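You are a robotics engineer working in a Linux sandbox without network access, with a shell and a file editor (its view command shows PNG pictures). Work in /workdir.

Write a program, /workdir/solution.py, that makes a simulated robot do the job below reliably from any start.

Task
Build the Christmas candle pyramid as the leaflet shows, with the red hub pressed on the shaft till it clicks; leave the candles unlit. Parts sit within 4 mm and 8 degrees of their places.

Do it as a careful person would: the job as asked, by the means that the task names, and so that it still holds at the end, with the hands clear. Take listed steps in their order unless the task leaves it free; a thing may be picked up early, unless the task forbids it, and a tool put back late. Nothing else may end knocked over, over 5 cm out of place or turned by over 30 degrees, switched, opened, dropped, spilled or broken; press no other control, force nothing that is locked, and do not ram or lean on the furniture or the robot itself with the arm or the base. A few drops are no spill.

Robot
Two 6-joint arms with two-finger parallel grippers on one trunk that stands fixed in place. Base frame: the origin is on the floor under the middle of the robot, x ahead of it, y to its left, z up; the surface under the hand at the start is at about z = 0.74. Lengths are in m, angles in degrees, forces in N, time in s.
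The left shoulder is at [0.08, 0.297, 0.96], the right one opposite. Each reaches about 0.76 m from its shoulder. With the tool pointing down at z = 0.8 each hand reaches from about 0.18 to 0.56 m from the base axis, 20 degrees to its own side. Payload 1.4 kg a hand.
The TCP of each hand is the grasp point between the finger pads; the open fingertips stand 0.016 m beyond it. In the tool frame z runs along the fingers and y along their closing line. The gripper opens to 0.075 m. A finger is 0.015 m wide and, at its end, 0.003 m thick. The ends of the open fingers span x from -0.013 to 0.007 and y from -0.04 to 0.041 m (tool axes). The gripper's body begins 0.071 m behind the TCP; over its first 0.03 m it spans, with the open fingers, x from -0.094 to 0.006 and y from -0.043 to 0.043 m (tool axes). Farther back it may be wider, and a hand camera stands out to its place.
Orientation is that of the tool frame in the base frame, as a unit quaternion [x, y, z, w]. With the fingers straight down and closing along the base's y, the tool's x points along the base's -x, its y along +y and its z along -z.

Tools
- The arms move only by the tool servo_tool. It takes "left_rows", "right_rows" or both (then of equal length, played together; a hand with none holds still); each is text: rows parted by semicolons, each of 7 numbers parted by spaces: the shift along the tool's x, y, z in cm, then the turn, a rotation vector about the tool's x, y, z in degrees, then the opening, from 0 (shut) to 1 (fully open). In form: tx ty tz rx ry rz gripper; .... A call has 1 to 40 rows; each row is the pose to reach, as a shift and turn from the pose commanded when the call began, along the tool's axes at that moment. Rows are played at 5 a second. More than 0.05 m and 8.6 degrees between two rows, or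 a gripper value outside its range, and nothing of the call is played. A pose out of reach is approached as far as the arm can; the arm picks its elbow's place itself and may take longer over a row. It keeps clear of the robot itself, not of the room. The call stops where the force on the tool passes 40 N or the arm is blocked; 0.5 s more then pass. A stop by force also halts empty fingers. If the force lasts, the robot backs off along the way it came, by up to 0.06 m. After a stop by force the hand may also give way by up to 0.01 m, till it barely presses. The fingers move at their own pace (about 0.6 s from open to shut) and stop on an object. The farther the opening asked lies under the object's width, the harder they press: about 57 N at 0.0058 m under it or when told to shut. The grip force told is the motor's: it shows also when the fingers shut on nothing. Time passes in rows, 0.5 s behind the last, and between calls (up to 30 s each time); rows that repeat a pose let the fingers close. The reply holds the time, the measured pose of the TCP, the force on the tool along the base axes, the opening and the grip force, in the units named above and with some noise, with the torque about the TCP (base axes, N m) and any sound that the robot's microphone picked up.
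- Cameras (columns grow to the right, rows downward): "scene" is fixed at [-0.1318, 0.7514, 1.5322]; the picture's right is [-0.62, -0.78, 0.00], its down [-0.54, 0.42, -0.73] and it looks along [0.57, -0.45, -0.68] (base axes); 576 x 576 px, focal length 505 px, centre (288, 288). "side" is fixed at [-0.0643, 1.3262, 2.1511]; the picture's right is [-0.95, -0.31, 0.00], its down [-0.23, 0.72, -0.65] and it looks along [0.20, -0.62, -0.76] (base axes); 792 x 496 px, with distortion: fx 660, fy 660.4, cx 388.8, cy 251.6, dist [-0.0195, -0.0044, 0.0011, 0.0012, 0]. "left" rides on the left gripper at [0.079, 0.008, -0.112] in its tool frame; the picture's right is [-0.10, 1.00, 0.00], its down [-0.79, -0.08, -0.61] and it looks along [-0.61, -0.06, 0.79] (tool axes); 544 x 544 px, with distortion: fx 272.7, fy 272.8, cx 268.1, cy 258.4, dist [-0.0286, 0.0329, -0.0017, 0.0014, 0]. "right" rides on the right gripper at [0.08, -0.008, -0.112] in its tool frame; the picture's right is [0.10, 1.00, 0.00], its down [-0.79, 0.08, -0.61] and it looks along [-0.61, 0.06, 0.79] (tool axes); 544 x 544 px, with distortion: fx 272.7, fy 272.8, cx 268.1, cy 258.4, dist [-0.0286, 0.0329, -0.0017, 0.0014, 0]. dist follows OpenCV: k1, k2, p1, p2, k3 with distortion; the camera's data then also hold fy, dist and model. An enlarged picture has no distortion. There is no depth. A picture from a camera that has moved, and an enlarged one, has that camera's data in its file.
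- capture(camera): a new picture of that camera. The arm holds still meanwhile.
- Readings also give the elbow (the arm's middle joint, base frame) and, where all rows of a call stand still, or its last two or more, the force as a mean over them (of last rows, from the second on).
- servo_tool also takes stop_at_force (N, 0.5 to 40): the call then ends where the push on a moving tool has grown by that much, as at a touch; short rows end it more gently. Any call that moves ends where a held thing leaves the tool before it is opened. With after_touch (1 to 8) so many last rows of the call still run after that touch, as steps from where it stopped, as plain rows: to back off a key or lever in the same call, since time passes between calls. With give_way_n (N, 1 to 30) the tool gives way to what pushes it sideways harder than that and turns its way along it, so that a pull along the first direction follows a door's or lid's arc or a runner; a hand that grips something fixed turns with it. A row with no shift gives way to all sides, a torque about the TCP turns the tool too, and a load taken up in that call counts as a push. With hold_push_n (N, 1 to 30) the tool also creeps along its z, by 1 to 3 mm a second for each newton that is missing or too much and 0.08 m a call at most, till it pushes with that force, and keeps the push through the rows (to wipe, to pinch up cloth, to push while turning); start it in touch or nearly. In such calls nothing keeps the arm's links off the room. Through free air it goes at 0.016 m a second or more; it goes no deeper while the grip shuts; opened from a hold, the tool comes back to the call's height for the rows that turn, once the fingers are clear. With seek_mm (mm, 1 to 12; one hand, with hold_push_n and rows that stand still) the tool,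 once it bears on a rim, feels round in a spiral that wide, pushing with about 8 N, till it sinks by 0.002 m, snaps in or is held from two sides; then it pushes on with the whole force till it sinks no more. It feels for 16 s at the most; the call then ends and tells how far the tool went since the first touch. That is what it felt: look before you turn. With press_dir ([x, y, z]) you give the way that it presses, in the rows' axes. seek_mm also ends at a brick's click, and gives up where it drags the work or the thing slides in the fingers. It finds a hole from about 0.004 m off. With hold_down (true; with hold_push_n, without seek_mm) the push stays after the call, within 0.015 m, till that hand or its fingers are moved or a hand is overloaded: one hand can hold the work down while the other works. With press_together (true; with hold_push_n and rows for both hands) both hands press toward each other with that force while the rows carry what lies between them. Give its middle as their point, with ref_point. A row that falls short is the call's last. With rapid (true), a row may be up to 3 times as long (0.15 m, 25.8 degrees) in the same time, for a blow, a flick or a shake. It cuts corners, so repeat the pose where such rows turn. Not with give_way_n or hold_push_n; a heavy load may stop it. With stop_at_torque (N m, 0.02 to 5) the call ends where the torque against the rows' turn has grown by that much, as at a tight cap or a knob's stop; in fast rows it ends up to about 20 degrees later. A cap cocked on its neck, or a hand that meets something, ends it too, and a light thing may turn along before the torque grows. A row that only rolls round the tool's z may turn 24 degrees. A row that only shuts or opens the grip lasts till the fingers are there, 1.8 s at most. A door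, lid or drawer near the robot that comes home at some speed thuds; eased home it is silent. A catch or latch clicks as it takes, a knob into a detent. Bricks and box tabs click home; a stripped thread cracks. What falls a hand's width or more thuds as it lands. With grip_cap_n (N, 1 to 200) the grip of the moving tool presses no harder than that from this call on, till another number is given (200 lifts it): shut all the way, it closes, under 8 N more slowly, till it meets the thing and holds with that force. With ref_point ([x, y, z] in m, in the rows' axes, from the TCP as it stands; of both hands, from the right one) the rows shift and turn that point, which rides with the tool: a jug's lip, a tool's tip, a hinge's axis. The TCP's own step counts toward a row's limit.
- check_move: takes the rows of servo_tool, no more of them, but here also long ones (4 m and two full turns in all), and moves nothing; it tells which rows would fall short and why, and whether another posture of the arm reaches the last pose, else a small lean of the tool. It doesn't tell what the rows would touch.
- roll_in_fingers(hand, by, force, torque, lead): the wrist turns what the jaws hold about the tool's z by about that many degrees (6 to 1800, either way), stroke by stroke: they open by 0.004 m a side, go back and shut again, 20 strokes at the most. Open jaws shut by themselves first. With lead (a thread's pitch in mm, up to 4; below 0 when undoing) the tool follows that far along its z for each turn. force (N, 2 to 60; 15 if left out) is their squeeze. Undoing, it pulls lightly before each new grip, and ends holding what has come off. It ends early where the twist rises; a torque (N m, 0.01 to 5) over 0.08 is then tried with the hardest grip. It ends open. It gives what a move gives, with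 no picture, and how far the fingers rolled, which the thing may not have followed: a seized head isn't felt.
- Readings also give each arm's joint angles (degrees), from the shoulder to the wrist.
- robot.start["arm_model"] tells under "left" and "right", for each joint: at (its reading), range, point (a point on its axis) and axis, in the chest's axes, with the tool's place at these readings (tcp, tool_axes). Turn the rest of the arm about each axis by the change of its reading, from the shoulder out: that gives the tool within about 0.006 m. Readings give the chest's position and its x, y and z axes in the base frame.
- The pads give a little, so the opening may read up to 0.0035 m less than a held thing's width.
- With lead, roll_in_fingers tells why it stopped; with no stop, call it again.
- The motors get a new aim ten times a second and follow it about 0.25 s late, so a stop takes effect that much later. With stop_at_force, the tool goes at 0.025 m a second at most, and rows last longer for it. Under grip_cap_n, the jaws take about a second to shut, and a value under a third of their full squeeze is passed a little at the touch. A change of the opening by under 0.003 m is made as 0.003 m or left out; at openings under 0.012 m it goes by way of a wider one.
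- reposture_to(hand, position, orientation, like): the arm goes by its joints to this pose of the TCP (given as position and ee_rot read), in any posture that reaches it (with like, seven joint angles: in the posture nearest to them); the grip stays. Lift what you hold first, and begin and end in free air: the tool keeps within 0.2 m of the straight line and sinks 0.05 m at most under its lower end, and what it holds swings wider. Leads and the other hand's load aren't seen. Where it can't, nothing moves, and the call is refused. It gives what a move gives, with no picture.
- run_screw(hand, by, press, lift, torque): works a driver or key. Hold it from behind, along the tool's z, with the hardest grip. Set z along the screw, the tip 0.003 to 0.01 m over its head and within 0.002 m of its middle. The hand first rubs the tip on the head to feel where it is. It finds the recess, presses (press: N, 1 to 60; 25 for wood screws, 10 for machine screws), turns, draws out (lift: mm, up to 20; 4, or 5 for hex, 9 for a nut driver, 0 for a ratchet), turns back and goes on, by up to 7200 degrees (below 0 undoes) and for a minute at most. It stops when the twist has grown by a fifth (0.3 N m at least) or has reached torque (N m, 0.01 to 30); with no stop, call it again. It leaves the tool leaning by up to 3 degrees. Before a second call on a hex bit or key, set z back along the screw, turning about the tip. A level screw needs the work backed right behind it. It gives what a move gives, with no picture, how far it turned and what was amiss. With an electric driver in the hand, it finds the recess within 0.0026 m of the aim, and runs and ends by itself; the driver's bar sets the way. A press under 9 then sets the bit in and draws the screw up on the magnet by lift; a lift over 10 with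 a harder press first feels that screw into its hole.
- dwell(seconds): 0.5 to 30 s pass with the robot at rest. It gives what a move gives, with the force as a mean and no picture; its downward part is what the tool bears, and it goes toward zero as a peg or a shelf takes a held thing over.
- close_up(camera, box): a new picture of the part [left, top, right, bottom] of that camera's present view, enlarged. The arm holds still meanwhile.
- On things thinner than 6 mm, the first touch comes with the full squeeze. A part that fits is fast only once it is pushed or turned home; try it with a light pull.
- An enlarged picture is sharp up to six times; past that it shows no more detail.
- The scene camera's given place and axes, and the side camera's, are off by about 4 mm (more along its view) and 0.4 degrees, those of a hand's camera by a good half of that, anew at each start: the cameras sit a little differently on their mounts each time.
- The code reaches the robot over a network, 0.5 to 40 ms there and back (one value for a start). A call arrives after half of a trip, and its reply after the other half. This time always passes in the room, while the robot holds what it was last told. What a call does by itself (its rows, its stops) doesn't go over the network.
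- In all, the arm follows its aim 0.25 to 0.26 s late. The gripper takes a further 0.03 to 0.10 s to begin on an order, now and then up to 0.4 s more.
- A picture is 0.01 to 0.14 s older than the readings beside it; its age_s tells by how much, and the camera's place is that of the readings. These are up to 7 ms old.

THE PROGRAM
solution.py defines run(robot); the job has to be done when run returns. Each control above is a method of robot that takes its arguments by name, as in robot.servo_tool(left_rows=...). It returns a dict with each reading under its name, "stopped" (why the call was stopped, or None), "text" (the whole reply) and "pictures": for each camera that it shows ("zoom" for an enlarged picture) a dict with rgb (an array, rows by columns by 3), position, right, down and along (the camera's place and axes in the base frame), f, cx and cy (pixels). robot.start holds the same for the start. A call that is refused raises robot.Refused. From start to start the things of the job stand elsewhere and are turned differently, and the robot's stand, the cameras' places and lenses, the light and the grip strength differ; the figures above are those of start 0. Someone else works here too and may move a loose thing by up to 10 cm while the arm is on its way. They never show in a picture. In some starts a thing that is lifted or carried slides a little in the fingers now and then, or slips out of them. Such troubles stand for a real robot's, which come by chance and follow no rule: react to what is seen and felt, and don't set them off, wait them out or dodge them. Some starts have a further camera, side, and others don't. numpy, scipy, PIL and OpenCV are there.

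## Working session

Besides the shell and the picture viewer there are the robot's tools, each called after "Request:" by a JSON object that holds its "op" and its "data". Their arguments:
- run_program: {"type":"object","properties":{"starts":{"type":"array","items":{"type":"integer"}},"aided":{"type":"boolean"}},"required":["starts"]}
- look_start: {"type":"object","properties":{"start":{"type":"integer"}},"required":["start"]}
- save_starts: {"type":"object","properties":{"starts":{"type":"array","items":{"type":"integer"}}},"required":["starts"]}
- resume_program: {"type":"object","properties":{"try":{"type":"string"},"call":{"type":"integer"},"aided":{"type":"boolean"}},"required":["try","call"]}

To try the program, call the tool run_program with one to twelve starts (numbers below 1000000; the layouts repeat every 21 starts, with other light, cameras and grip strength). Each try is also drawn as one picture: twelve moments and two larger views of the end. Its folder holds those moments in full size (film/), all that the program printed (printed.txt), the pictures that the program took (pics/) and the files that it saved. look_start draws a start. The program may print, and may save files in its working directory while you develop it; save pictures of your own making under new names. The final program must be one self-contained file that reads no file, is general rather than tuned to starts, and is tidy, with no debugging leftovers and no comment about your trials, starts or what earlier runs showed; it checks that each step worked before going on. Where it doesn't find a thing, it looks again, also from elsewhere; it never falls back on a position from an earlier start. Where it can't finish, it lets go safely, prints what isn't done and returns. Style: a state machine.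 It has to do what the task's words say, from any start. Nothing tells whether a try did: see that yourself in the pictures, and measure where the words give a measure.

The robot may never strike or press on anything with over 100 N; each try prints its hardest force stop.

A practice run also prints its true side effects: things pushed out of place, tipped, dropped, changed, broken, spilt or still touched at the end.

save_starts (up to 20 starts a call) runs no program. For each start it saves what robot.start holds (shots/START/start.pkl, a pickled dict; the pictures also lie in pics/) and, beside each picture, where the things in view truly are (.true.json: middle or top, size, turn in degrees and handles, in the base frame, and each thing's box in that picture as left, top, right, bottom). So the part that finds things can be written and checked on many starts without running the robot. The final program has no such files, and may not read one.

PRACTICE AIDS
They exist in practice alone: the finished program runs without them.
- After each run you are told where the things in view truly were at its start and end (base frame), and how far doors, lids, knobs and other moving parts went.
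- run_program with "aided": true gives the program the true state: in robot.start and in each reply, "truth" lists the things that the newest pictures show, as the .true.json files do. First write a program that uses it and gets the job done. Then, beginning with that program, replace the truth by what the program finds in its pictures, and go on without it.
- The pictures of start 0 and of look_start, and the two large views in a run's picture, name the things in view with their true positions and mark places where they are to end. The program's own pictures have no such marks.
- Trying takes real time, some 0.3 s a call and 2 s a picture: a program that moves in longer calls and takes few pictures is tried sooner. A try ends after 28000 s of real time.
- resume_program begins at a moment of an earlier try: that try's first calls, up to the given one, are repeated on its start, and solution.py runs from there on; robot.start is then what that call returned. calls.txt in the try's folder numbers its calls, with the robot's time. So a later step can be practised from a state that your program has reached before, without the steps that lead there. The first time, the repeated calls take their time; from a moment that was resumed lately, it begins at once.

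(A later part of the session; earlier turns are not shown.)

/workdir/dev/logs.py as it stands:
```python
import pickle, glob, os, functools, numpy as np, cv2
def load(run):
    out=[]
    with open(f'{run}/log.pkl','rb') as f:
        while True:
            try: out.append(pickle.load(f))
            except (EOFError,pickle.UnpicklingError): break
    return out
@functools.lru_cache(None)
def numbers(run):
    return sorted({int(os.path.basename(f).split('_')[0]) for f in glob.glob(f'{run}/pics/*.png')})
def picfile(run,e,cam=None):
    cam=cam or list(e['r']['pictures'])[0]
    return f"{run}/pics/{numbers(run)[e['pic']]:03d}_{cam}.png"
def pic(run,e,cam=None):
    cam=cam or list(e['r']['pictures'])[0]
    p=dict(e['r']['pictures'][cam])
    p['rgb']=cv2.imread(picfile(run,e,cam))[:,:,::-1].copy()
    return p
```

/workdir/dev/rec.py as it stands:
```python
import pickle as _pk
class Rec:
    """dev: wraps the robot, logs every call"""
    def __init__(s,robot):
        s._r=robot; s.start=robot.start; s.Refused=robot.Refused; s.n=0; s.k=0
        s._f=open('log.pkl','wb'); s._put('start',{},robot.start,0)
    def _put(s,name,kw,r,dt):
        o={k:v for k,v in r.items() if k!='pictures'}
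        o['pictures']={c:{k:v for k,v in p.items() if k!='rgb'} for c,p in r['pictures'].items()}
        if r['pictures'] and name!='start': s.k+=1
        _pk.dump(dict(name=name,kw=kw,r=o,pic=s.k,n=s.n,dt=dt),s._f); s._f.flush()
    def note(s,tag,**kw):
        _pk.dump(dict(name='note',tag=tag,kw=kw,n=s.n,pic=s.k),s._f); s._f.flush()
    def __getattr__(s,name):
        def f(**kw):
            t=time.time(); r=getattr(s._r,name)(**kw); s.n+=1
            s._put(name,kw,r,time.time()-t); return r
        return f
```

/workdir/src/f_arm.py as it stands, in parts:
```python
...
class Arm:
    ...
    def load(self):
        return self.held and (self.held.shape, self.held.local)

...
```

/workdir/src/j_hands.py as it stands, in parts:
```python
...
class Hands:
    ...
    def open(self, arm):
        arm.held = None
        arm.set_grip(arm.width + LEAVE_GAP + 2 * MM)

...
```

```bash
cd /workdir; for r in runs/046*; do echo "$(basename $r): $(grep -c '^== hand_over' $r/dev.txt) overs; snow: $(awk '/route snowman/{s=1} /route tree/{s=0} s&&/final|facing/{print}' $r/dev.txt | tail -3 | tr -s ' ' | tr '\n' '|' | cut -c1-200)"; awk '/^== inspect/{s=1} s&&/stroke|moved|rotor|confirm snow/{print "      " $0}' $r/dev.txt | cut -c1-150; done; grep -B14 -A8 "trouble" runs/046_start206/dev.txt | cut -c1-170
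```

```text
046_start191: 0 overs; snow:  facing 5.4 1.6 yaw 158| facing 6.9 -2.6 yaw 156| final [-0.32 -0.47 -0.2 -0.38 0.02 -2.83] at [-34.92 0.57 16.19]|
         stroke turntable paddle left lean 45 at [29.  -0.  21.2] 153 [0. 0. 0.] share 0.62 9.9
         moved [-1.03  0.59  0.31] [ 0.2   0.03 90.19]
         stroke turntable paddle left lean 45 at [29.  -0.  21.2] 63 [0. 0. 0.] share 1.00 8.7
         moved [ 0.67 -0.06  0.06] [ 0.18  0.2  61.08]
         rotor 0.82 [-0.6, 0.6]
         confirm snowman 0.67/226 [ 0.36  0.26 -0.87  0.01  0.01 -0.15]
046_start195: 3 overs; snow:  facing 23.0 6.3 yaw -150| facing 15.1 0.9 yaw -150| final [-0.36 -0.16 -0.22 0.04 0.27 -1.93] at [-34.6 -0.03 16.22]|
         stroke turntable paddle left lean 42 at [29.16  0.   21.56] -29 [0. 0. 0.] share 1.00 12.9
         moved [ 0.19 -0.02  0.13] [  0.08  -0.2  -27.91]
         rotor 0.81 [-2.7, 0.4]
         confirm snowman 0.65/379 [ 0.14  0.    0.07  0.01  0.01 -0.06]
046_start198: 6 overs; snow:  facing 6.4 -0.7 yaw -149| facing 5.7 -3.8 yaw -152| final [-0.13 0.13 -0.57 -0.04 -0.14 2.15] at [-34.94 -0.17 16.57]|
         stroke turntable paddle left lean 30 at [28.01 -0.   22.91] -51 [0. 0. 0.] share 1.00 11.2
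         moved [ 0.22  0.82 -0.3 ] [ -0.1   -0.55 -48.88]
         rotor 0.82 [-2.0, 2.1]
         confirm snowman 0.53/266 [-0.03 -0.05  0.13 -0.01  0.01  0.15]
046_start201: 3 overs; snow:  facing 23.1 4.9 yaw -151| facing 14.5 -0.4 yaw -153| final [-0.34 0.16 -0.23 0.05 -0.06 -0.9 ] at [-34.76 -0.29 16.22]|
         stroke turntable paddle left lean 30 at [15.8   0.   28.58] -27 [0. 0. 0.] share 1.00 13.0
         moved [-0.41  0.1  -0.08] [ -0.11  -0.12 -25.77]
         rotor 0.90 [-0.0, -0.0]
         confirm snowman 0.72/319 [ 0.24 -0.01  0.12 -0.01  0.01  0.04]
046_start202: 3 overs; snow:  facing 27.9 7.6 yaw -160| facing 17.6 2.2 yaw -160| final [-0.33 0.64 -0.24 0.13 -0.15 -0.89] at [-34.89 -0.71 16.24]|
         stroke turntable paddle left lean 60 at [29.51 -0.   19.29] -111 [0. 0. 0.] share 1.00 7.6
         moved [ 1.38  0.97 -0.09] [  -0.01    0.34 -111.65]
         rotor 0.78 [-2.8, 1.3]
         confirm snowman 0.58/261 [ 0.17 -0.02 -0.05  0.    0.01 -0.08]
046_start204: 3 overs; snow:  facing 20.2 5.4 yaw -176| facing 13.7 0.4 yaw -172| final [ 0.24 0.42 -0.22 -0.02 -0.09 -1.81] at [-35.28 -0.39 16.22]|
         stroke turntable paddle right lean 45 at [29.  -0.  21.2] 67 [0. 0. 0.] share 1.00 10.1
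         moved [ 1.07 -0.81  0.04] [-0.15  0.71 63.89]
         rotor 0.78 [1.9, -1.6]
         confirm snowman 0.68/260 [-0.03 -0.15  0.12  0.02  0.01 -0.45]
046_start206: 4 overs; snow:  facing 7.3 -0.7 yaw -129| facing 6.5 -4.3 yaw -128| final [-0.54 -0.26 -0.21 -0.41 0.7 -0.75] at [-34.45 -0.26 16.2 ]|
         stroke turntable paddle left lean 42 at [29.16  0.   21.56] -22 [0. 0. 0.] share 1.00 12.9
         moved [-0.43 -0.14 -0.04] [ -0.17  -0.1  -16.25]
         stroke turntable paddle left lean 42 at [29.16  0.   21.56] -6 [0. 0. 0.] share 1.00 13.0
         moved [ 0.45  0.42 -0.06] [ 0.05 -0.12 -2.82]
         rotor 0.69 [0.4, -0.3]
         confirm snowman 0.52/221 [-1.14 -1.34 -0.53 -1.74  1.91  0.07]
         stroke turntable paddle left lean 42 at [29.16  0.   21.56] -5 [0. 0. 0.] share 1.00 13.0
         moved [ 0.   -0.54  0.3 ] [-0.24  0.18 -5.51]
046_start207: 5 overs; snow:  facing 10.7 -0.3 yaw -167| facing 8.4 -2.7 yaw -168| final [ 0.15 -0.41 -0.2 0.12 0.17 -0.04] at [-35.06 0.44 16.19]|
         stroke turntable paddle left lean 45 at [29.  -0.  21.2] -115 [0. 0. 0.] share 0.92 8.5
         moved [ 0.58  0.84 -0.17] [  -0.09    0.06 -103.29]
         stroke turntable paddle left lean 48 at [25.83  0.   26.78] -12 [0. 0. 0.] share 1.00 12.9
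         moved [-0.07  0.6   0.26] [-0.33 -0.12 -8.37]
         rotor 0.84 [-0.8, 0.6]
         confirm snowman 0.63/276 [ 0.1   0.03  0.06  0.02  0.01 -0.41]
046_start209: 1 overs; snow:  facing 23.9 2.5 yaw -150| facing 20.5 0.9 yaw -154| final [-1.11 1.41 -0.22 -0.03 0.24 -0.09] at [-34.61 -1.75 16.22]|
         stroke turntable paddle left lean 45 at [29.  -0.  21.2] -150 [0. 0. 0.] share 0.53 10.4
         moved [0.78 1.5  0.2 ] [ -0.39   0.29 -76.82]
         stroke turntable paddle left lean 45 at [26.72  0.   27.14] -73 [0. 0. 0.] share 1.00 10.5
         moved [-0.69 -0.19 -0.07] [ -0.5    0.57 -69.39]
         rotor 0.74 [0.5, -0.1]
         confirm snowman 0.53/210 [ 0.38 -0.14 -0.05 -0.01  0.    0.41]
         stroke turntable paddle left lean 30 at [28.01 -0.   22.91] -5 [0. 0. 0.] share 1.00 10.3
         moved [ 0.35 -0.72 -0.09] [-0.01 -0.17 -6.46]
046_start211: 5 overs; snow:  facing 25.1 7.1 yaw -130| facing 22.1 0.5 yaw -131| final [-0.88 0.64 -0.21 0.24 0.12 -4.52] at [-34.81 -1.08 16.21]|
         rotor 0.78 [0.6, -0.5]
         confirm snowman 0.67/193 [ 0.01  0.12 -0.3  -0.02  0.    0.2 ]
046_start213: 3 overs; snow:  facing 5.0 1.7 yaw -151| facing 4.8 -1.3 yaw -152| final [ 0.48 -0.41 -0.19 0.06 -0.44 2.87] at [-35.2 0.6 16.19]|
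         stroke turntable paddle left lean 30 at [28.01 -0.   22.91] -8 [0. 0. 0.] share 1.00 10.4
         moved [ 0.72  0.03 -0.19] [ 0.12 -0.51 -6.82]
         rotor 0.80 [-1.1, 1.1]
         confirm snowman 0.66/296 [ 0.13 -0.09  0.27  0.    0.01  0.01]
046_start220: 5 overs; snow:  facing 9.8 1.3 yaw -152| facing 10.1 -0.3 yaw -149| final [-0.43 0.21 -0.47 -0.29 0.41 -0.37] at [-34.73 -0.4 16.47]|
         stroke turntable paddle right lean 45 at [26.72  0.   27.14] -51 [0. 0. 0.] share 1.00 10.9
         moved [0.14 0.23 0.04] [ -0.28   0.22 -48.33]
         rotor 0.79 [-0.0, 0.4]
         confirm snowman 0.64/222 [ 0.45  0.05 -0.29  0.01 -0.01  0.01]
     look 179 tray 0.82/868 | l  -0.1  -0.3  -0.1  -0.1   0.1   0.1 m2 | r  -0.2  -0.1  -0.1   0.0  -0.0  -0.0 m1
       paddle    0.85/371   0.5   0.2  -0.1   0.4  -2.2   0.2 | sd   0.3   0.3   0.4   0.7   0.5   0.6
       hub       0.83/471  -0.1  -0.0   0.1  -0.3  -0.4   0.0 | sd   0.7   0.4   0.2   0.5   0.5   1.2
       turntable 0.86/67    0.1  -0.0   0.1   0.3  -0.7  -0.0 | sd   0.3   0.2   0.2   0.2   0.2   1.3
       base      0.92/332  -0.1  -0.1   0.0   0.0  -0.0   0.0 | sd   0.1   0.2   0.0   0.0   0.0   0.1
   twin [5.83 3.93]
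   final [-0.52 -0.3  -0.76 -1.75  2.22 -0.27] at [-18.4    0.05   7.75]
== verify call 787 cpu 150
== choose call 787 cpu 150
== plan call 787 cpu 150
   route paddle 4.9 [('left', 48, array([35.,  0., 19.]))] turn 0 1.4s
== take call 787 cpu 151
   travel right room 0.12 clear [17. 17.]
   travel left room 0.17 clear [17.    3.73]
!! trouble NoWay('no free way') 
== recover call 788 cpu 153
== survey call 789 cpu 153
   settle right [ 0.55  0.64  0.19 -0.12 -0.16 -0.09] [ 0.  -0.1  0.   0.   0.   0. ] 0.7999999999999545 None
   travel left room 0.36 clear [17. 17.]
     look 180 tray 0.77/778 | l  -0.3  -0.8  -1.0   0.1  -0.1  -0.3 m3
   travel left room 0.15 clear [17. 17.]
     look 181 tray 0.76/876 | l   2.1  -1.8   1.2  -0.3   0.0   0.5 m14
   travel left room 0.16 clear [17. 17.]
```

```bash
cd /workdir; grep -h "held change" runs/046*/dev.txt | tr -d '[]' | awk '{d=sqrt($3*$3+$4*$4+$5*$5); a=sqrt($6*$6+$7*$7+$8*$8); printf "%.1f/%.1f ", d,a}'; echo; grep -h "   travel" runs/046*/dev.txt | sed 's/.*clear \[//; s/\]//' | awk '{print $2}' | sort -n | head -8 | tr '\n' ' '; echo; grep -h "   travel" runs/046*/dev.txt | awk '{print $4}' | sort -n | head -5 | tr '\n' ' '; echo; grep -h "   final" runs/046*/dev.txt | sed 's/ at.*//' | tr -d '[]' | awk '{d=sqrt($2*$2+$3*$3); a=sqrt($5*$5+$6*$6+$7*$7); if(d>1.5||a>4||$4>1.5||$4<-1.5) printf "%.1f/%.1f/%.1f ", d,$4,a}'
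```

```text
0.1/0.1 1.1/1.1 0.6/0.3 0.1/0.1 0.3/0.3 8.9/179.7 0.3/0.4 0.9/0.1 0.7/0.5 1.2/1.1 0.8/0.3 0.5/0.1 0.2/0.2 0.2/0.7 0.8/0.6 0.6/0.5 0.7/0.8 0.4/0.5 1.1/0.7 0.5/0.5 0.5/0.7 0.4/1.0 0.4/0.6 0.4/0.9 3.1/1.7 0.4/0.4 0.3/0.4 0.7/0.5 0.5/0.2 1.2/1.2 1.8/0.5 2.2/2.6 0.0/0.0 2.0/5.7 0.0/0.0 2.8/2.1 0.8/0.8 0.2/0.3 0.1/0.4 0.8/0.8 0.2/0.5 
2.9 3.73 3.95 4. 4. 4. 4. 4. 
0.03 0.03 0.03 0.03 0.04 
0.2/-2.2/0.4 0.5/-1.6/0.4 1.0/-2.0/0.6 0.5/-1.7/0.1 0.5/-2.1/0.2 1.2/-2.1/0.1 1.6/-2.1/0.5 0.4/-2.1/0.2 1.8/-0.2/0.3 0.7/-1.6/0.2 1.1/-0.2/4.5 0.1/-2.1/0.5 0.1/-1.5/0.5 0.7/-2.0/0.3 
```

View /workdir/runs/046_start220/film.png

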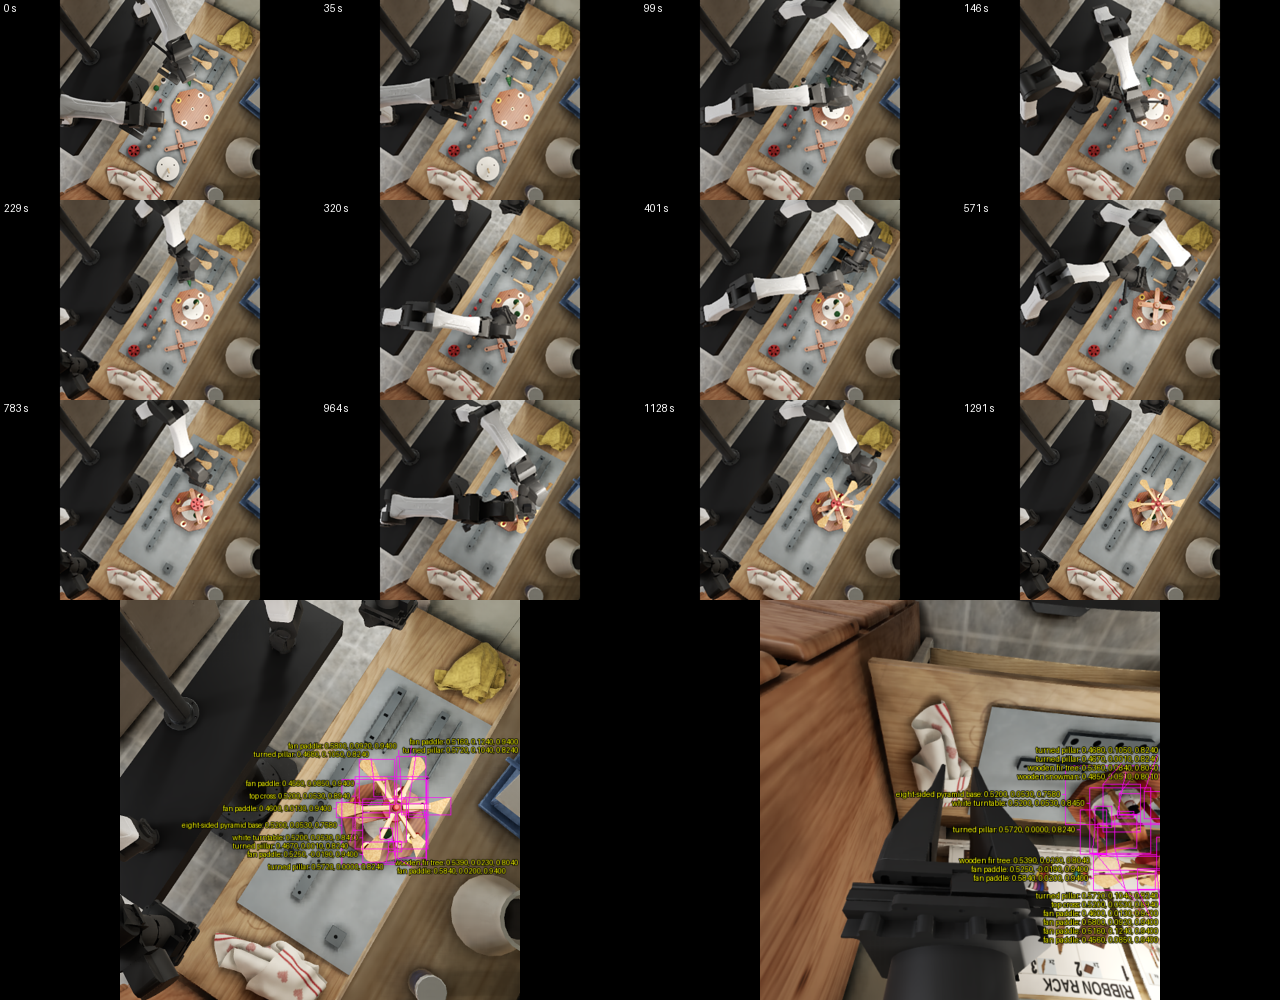

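```bash
cd /workdir; for r in runs/046*; do echo "$(basename $r) clicks: $(grep -ci click $r/calls.txt) $(grep -h '   pressed' $r/dev.txt | tr -s ' ' | cut -c1-70)"; done; ls runs/046_start220 | tr '\n' ' ' | cut -c1-400; ls runs/046_start220/film
```

```text
046_start191 clicks: 0  pressed [ 0.01 -0.08 -1.73 -0.98 -0.64 -0.1 ] at [ -0.03 0.06 166.74]
046_start195 clicks: 0  pressed [ 0.18 0.05 -1.35 0.18 -0.84 -0.19] at [ 0.09 0.16 166.35] ba
046_start198 clicks: 0  pressed [ 0.14 -0.96 -1.56 -0.52 -0.29 -3.17] at [ 0.31 0.91 166.56] 
046_start201 clicks: 0  pressed [ 0.35 -0.61 -1.24 -0.68 -0.23 -0.13] at [ -0.08 0.7 166.24] 
046_start202 clicks: 0  pressed [-0.12 -0.13 -1.69 0.27 -1.01 -1.33] at [ 0.17 0.07 166.69] b
046_start204 clicks: 0  pressed [-0.38 0.03 -1.74 0.35 -1.27 0.85] at [ 0.39 -0.05 166.73] ba
046_start206 clicks: 0  pressed [-1.02 -0.72 -2.08 0.26 -1.43 -0.52] at [ 1.19 -0.43 167.07] 
046_start207 clicks: 0  pressed [ 0.06 -0.86 -1.81 -0.35 -0.91 0.31] at [ 0.05 0.86 166.81] b
046_start209 clicks: 0  pressed [-0.54 -0.8 -1.29 0.04 -1.34 0.37] at [ 0.87 0.45 166.28] bas
046_start211 clicks: 0  pressed [-0.19 0.02 -1.75 -1.07 -0.23 -1.04] at [ 0.1 -0.16 166.75] b
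046_start213 clicks: 0  pressed [-0.07 -0.31 -1.7 -0. -1.12 -0.6 ] at [ 0.24 0.22 166.7 ] bas
046_start220 clicks: 0  pressed [-0.34 -0.86 -1.98 0.36 -1.28 -0.81] at [ 0.77 0.54 166.97] b
calls.txt ck0047.pkl ck0084.pkl ck0124.pkl ck0157.pkl ck0218.pkl ck0259.pkl ck0296.pkl ck0358.pkl ck0395.pkl ck0460.pkl ck0479.pkl ck0515.pkl ck0534.pkl ck0575.pkl ck0612.pkl ck0649.pkl ck0686.pkl ck0705.pkl ck0743.pkl ck0783.pkl ck0825.pkl ck0855.pkl ck0902.pkl ck0978.pkl ck0993.pkl ck1072.pkl ck1087.pkl ck1129.pkl dev.txt end.pkl film film.png log.pkl look001.jpg look002.jpg look003.jpg look004.
00_0s.png
01_35s.png
02_99s.png
03_146s.png
04_229s.png
05_320s.png
06_401s.png
07_571s.png
08_783s.png
09_964s.png
10_1128s.png
11_1291s.png
```

```bash
cd /workdir/dev; python3 - <<'EOF'
from logs import *
import glob,re
for d in sorted(glob.glob('/workdir/runs/046*')):
    L=load(d); out=[]
    for e in L:
        if e['name']!='note':
            for k,v in e['r'].items():
                if isinstance(v,str) and re.search('click|thud|crack',v) and k!='text': out.append((e['n'],k,v[:60]))
    if not out:
        out=[(e['n'],re.search(r'[^\n]*(click|thud|crack)[^\n]*',e['r'].get('text','')).group(0)[:70]) for e in L if e['name']!='note' and re.search('click|thud|crack',e['r'].get('text',''))]
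    print(d[-3:],out)
EOF
grep -n "clicks" ../src/f_arm.py; grep -c "^== press" ../runs/046*/dev.txt | tr '\n' ' '
```

```text
191 []
195 []
198 []
201 []
202 []
204 []
206 []
207 []
209 []
211 []
213 []
220 []
70:        self.grip, self.held, self.gain, self.strain, self.droop, self.clicks = 1.0, None, None, 0.0, np.zeros(3), 0
169:            self.clicks += any(sound in str(reply.get('heard')) for sound in ('snap', 'click'))
../runs/046_start191/dev.txt:1 ../runs/046_start195/dev.txt:1 ../runs/046_start198/dev.txt:1 ../runs/046_start201/dev.txt:1 ../runs/046_start202/dev.txt:1 ../runs/046_start204/dev.txt:1 ../runs/046_start206/dev.txt:1 ../runs/046_start207/dev.txt:1 ../runs/046_start209/dev.txt:1 ../runs/046_start211/dev.txt:1 ../runs/046_start213/dev.txt:1 ../runs/046_start220/dev.txt:1 
```

```bash
cd /workdir; python3 dev/final.py && python3 -m py_compile solution.py && wc -l solution.py && grep -nE "log\(|# dev|open\(|pickle|truth|import |print\(|time\." solution.py; sed -n 1,45p solution.py; python3 -m pyflakes solution.py 2>&1 | head; awk 'length>150' solution.py | wc -l
```

```text
2988 lines; longest 148
2987 solution.py
9:import collections
10:import contextlib
11:import functools
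12:import itertools
13:import math
14:import operator
16:import cv2
17:import numpy as np
18:import scipy.fft
19:from scipy.spatial.transform import Rotation
562:    return np.log(rgb + np.float32(8)) @ np.float32([(1 / 3, 1, 1), (1 / 3, 0, -2), (1 / 3, -1, 1)])
828:        return steps[(np.log(belief + 0.08).sum(1) * min(1, 80 / len(rows)) - 6 * np.log1p(strain / 12)).argmax()]
1169:    that of the TCP by a warp of some millimetres; the first is nearer the truth, but rows go by the second.
2412:    def open(self, arm):
2469:            self.open(arm)
2485:        self.open(giver)
2556:        self.open(arm)
2573:        self.open(arm)
2599:        self.open(arm)
2617:                self.open(arm)
2649:        self.open(arm)
2983:        print('Not done: %s. Last trouble: %s.' % (', '.join(undone), self.trouble) if undone else 'The pyramid is built.')
"""Builds the Christmas candle pyramid in the leaflet's order: base, turntable, figures, pillars, cross,
candles, hub (pressed till it clicks) and paddles.

The hands' cameras match models of the tray and the parts against their pictures. That tells where the
parts are, and where the soft arms truly are. Grips, hand-overs and ways are planned from what was seen,
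and each grip and each fit is measured before the next step. The state machine is the class Job, at the end.
"""

import collections
import contextlib
import functools
import itertools
import math
import operator

import cv2
import numpy as np
import scipy.fft
from scipy.spatial.transform import Rotation

cv2.setNumThreads(1)

# ---------------------------------------------------------------------------------------------
# Geometry. Poses are 4x4 matrices, lengths are in metres, angles in radians.
# ---------------------------------------------------------------------------------------------

MM = 0.001
DEG = math.pi / 180
EX, EY, EZ = np.eye(3)


def vec(*values):
    return np.array(values, float)


def norm(v):
    return np.linalg.norm(v, axis=-1)


def unit(v):
    return v / np.maximum(norm(v), 1e-12)[..., None]


def wrap(angle, period=2 * math.pi):
    return (angle + period / 2) % period - period / 2
python3.13: No module named pyflakes
0
```

```bash
cd /workdir/dev; python3 - <<'EOF'
from logs import *
import glob,re
for d in sorted(glob.glob('/workdir/runs/046*')):
    L=load(d); t=open(d+'/dev.txt').read()
    print(d[-3:],'press from call',re.search(r'== press call (\d+)',t).group(1),[(e['n'],str(e['r']['heard'])[:70]) for e in L if e['name']!='note' and e['r'].get('heard')])
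EOF
```

```text
191 press from call 672 [(683, 'snap')]
195 press from call 669 [(680, 'snap')]
198 press from call 667 [(677, 'snap')]
201 press from call 640 [(650, 'snap')]
202 press from call 642 [(652, 'snap')]
204 press from call 687 [(699, 'snap')]
206 press from call 694 [(704, 'snap')]
207 press from call 675 [(686, 'snap')]
209 press from call 711 [(723, 'snap')]
211 press from call 633 [(643, 'snap')]
213 press from call 780 [(791, 'snap')]
220 press from call 686 [(699, 'snap')]
```

```bash
cd /workdir; python3 - <<'EOF'
import ast,re,collections
src=open('solution.py').read(); t=ast.parse(src)
names=collections.Counter(re.findall(r'[A-Za-z_]\w*',src))
defs=[n.name for n in ast.walk(t) if isinstance(n,(ast.FunctionDef,ast.ClassDef))]+[x.id for n in t.body if isinstance(n,ast.Assign) for tg in n.targets for x in ast.walk(tg) if isinstance(x,ast.Name)]
print('defined once only:',[d for d in defs if names[d]<2])
attrs=collections.Counter(n.attr for n in ast.walk(t) if isinstance(n,ast.Attribute) and isinstance(n.ctx,ast.Load))
print('stored, never read:',{n.attr for n in ast.walk(t) if isinstance(n,ast.Attribute) and isinstance(n.ctx,ast.Store) and not attrs[n.attr]})
for f in ast.walk(t):
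    if isinstance(f,ast.FunctionDef):
        st={n.id for n in ast.walk(f) if isinstance(n,ast.Name) and isinstance(n.ctx,ast.Store)}|{h.name for h in ast.walk(f) if isinstance(h,ast.ExceptHandler) and h.name}|{a.arg for a in f.args.args}
        ld={n.id for n in ast.walk(f) if isinstance(n,ast.Name) and isinstance(n.ctx,ast.Load)}
        u=st-ld-{'_','self'}
        if u: print(f.name,u)
EOF
grep -niE "start [0-9]|trial|earlier run|debug|todo" solution.py; grep -n "#" solution.py | grep -v "# ---" | cut -c1-140
```

```text
defined once only: ['__len__']
stored, never read: {'blur'}
24:# Geometry. Poses are 4x4 matrices, lengths are in metres, angles in radians.
130:# Arm kinematics. The six angles are swing, shoulder, elbow, wrist pitch, wrist yaw and roll,
131:# all zero with the upper arm upright, the forearm ahead and the fingers pointing down.
189:# Shapes: edges for matching against pictures, convex cells for hiding and clearance.
406:# The kit. The world frame is the tray's: origin on its top, x away from the robot, y to the left.
525:# Seeing: frames with uncertain poses are fitted so that their shapes' edges lie on the pictures'.
568:    [(2.8, 0.4, 0.04), (5.5, 1.3, 0.42)],        # TEAK
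569:    [(3.4, 0.3, -0.22), (5.6, 1.08, 0.0)],       # PINE
570:    [(2.8, 0.75, 0.75), (5.2, 2.2, 2.2)],        # RED
571:    [(2.6, -0.25, -1.6), (4.7, 0.15, -0.7)],     # GREEN
572:    [(4.2, 0.04, -0.05), (6.0, 0.18, 0.05)],     # WHITE
573:    [(1.0, 0.0, -0.1), (4.5, 0.2, 0.12)],        # BLACK
574:    [(1.0, -0.25, -0.12), (5.5, 0.04, 0.06)],    # TRAY
575:    [(1.0, -1.0, -1.0), (3.9, 2.2, 2.2)],        # HOLE
576:    [(4.0, 0.0, -0.65), (6.0, 1.3, 0.05)],       # BRASS
577:    [(3.5, 0.8, -0.25), (5.4, 2.0, 0.35)]])      # ORANGE
843:# Searching: where a picture was taken from, and where things lie, without a close guess.
1123:# An arm. Its readings are off by some millimetres and degrees, so a Kalman filter learns from
1124:# the hand camera where it stands, and each joint's offset, sag and play.
1387:# Planning: clearance from the room, the kit and the other arm; ways between postures.
1391:    ((-212, -380, -99), (130, 380, -1.5)),     # tray, which a fingertip may just touch
1392:    ((-999, -600, -999), (220, 600, -10.5)),   # table, likewise
1393:    ((-310, -999, -99), (400, -570, 999)),     # armoire
1394:    ((-999, 580, -99), (400, 999, 999)),       # left wall
1395:    ((128, -450, 55), (400, 450, 105)),        # ledge under the leaflets
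1396:    ((155, -450, 55), (400, 450, 190)),        # leaflets
1398:    ((30, -520, 497), (400, 520, 999)),        # shelf
1399:    ((-110, 415, -9), (110, 600, 35)),         # cloths
1543:# The parts: how each may be held, and what is known of where it is.
1966:# Choosing grips: which hand takes a part how, and whether it has to be handed over on the way.
1967:# Scores are lengths, about the room that a grip leaves; 0 or less means that it won't do.
2259:# Handling: each step is aimed and checked through the hands' cameras.
2654:# The job as a state machine. Each state is a method that returns the next state.
```

```bash
cd /workdir; grep -n "blur" src/*.py dev/rec.py dev/hook.py; cp solution.py dev/old/sol047.py
```

```text
src/d_see.py:114:        """Colours at a two-dimensional array of pixels, blurred by halving the picture level times."""
src/d_see.py:153:            for group, margin in ((mine, -0.25 * MM), (~mine, getattr(solid, 'blur', 0.6 * MM))):
src/e_find.py:32:    blur = np.exp(-2 * math.pi ** 2 * (waves[0] ** 2 + waves[1] ** 2))
src/e_find.py:38:        templates.append(np.complex64(np.conj(scipy.fft.fft2(template)) * blur))
src/f_arm.py:69:            frame.blur = 1.5 * MM
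```

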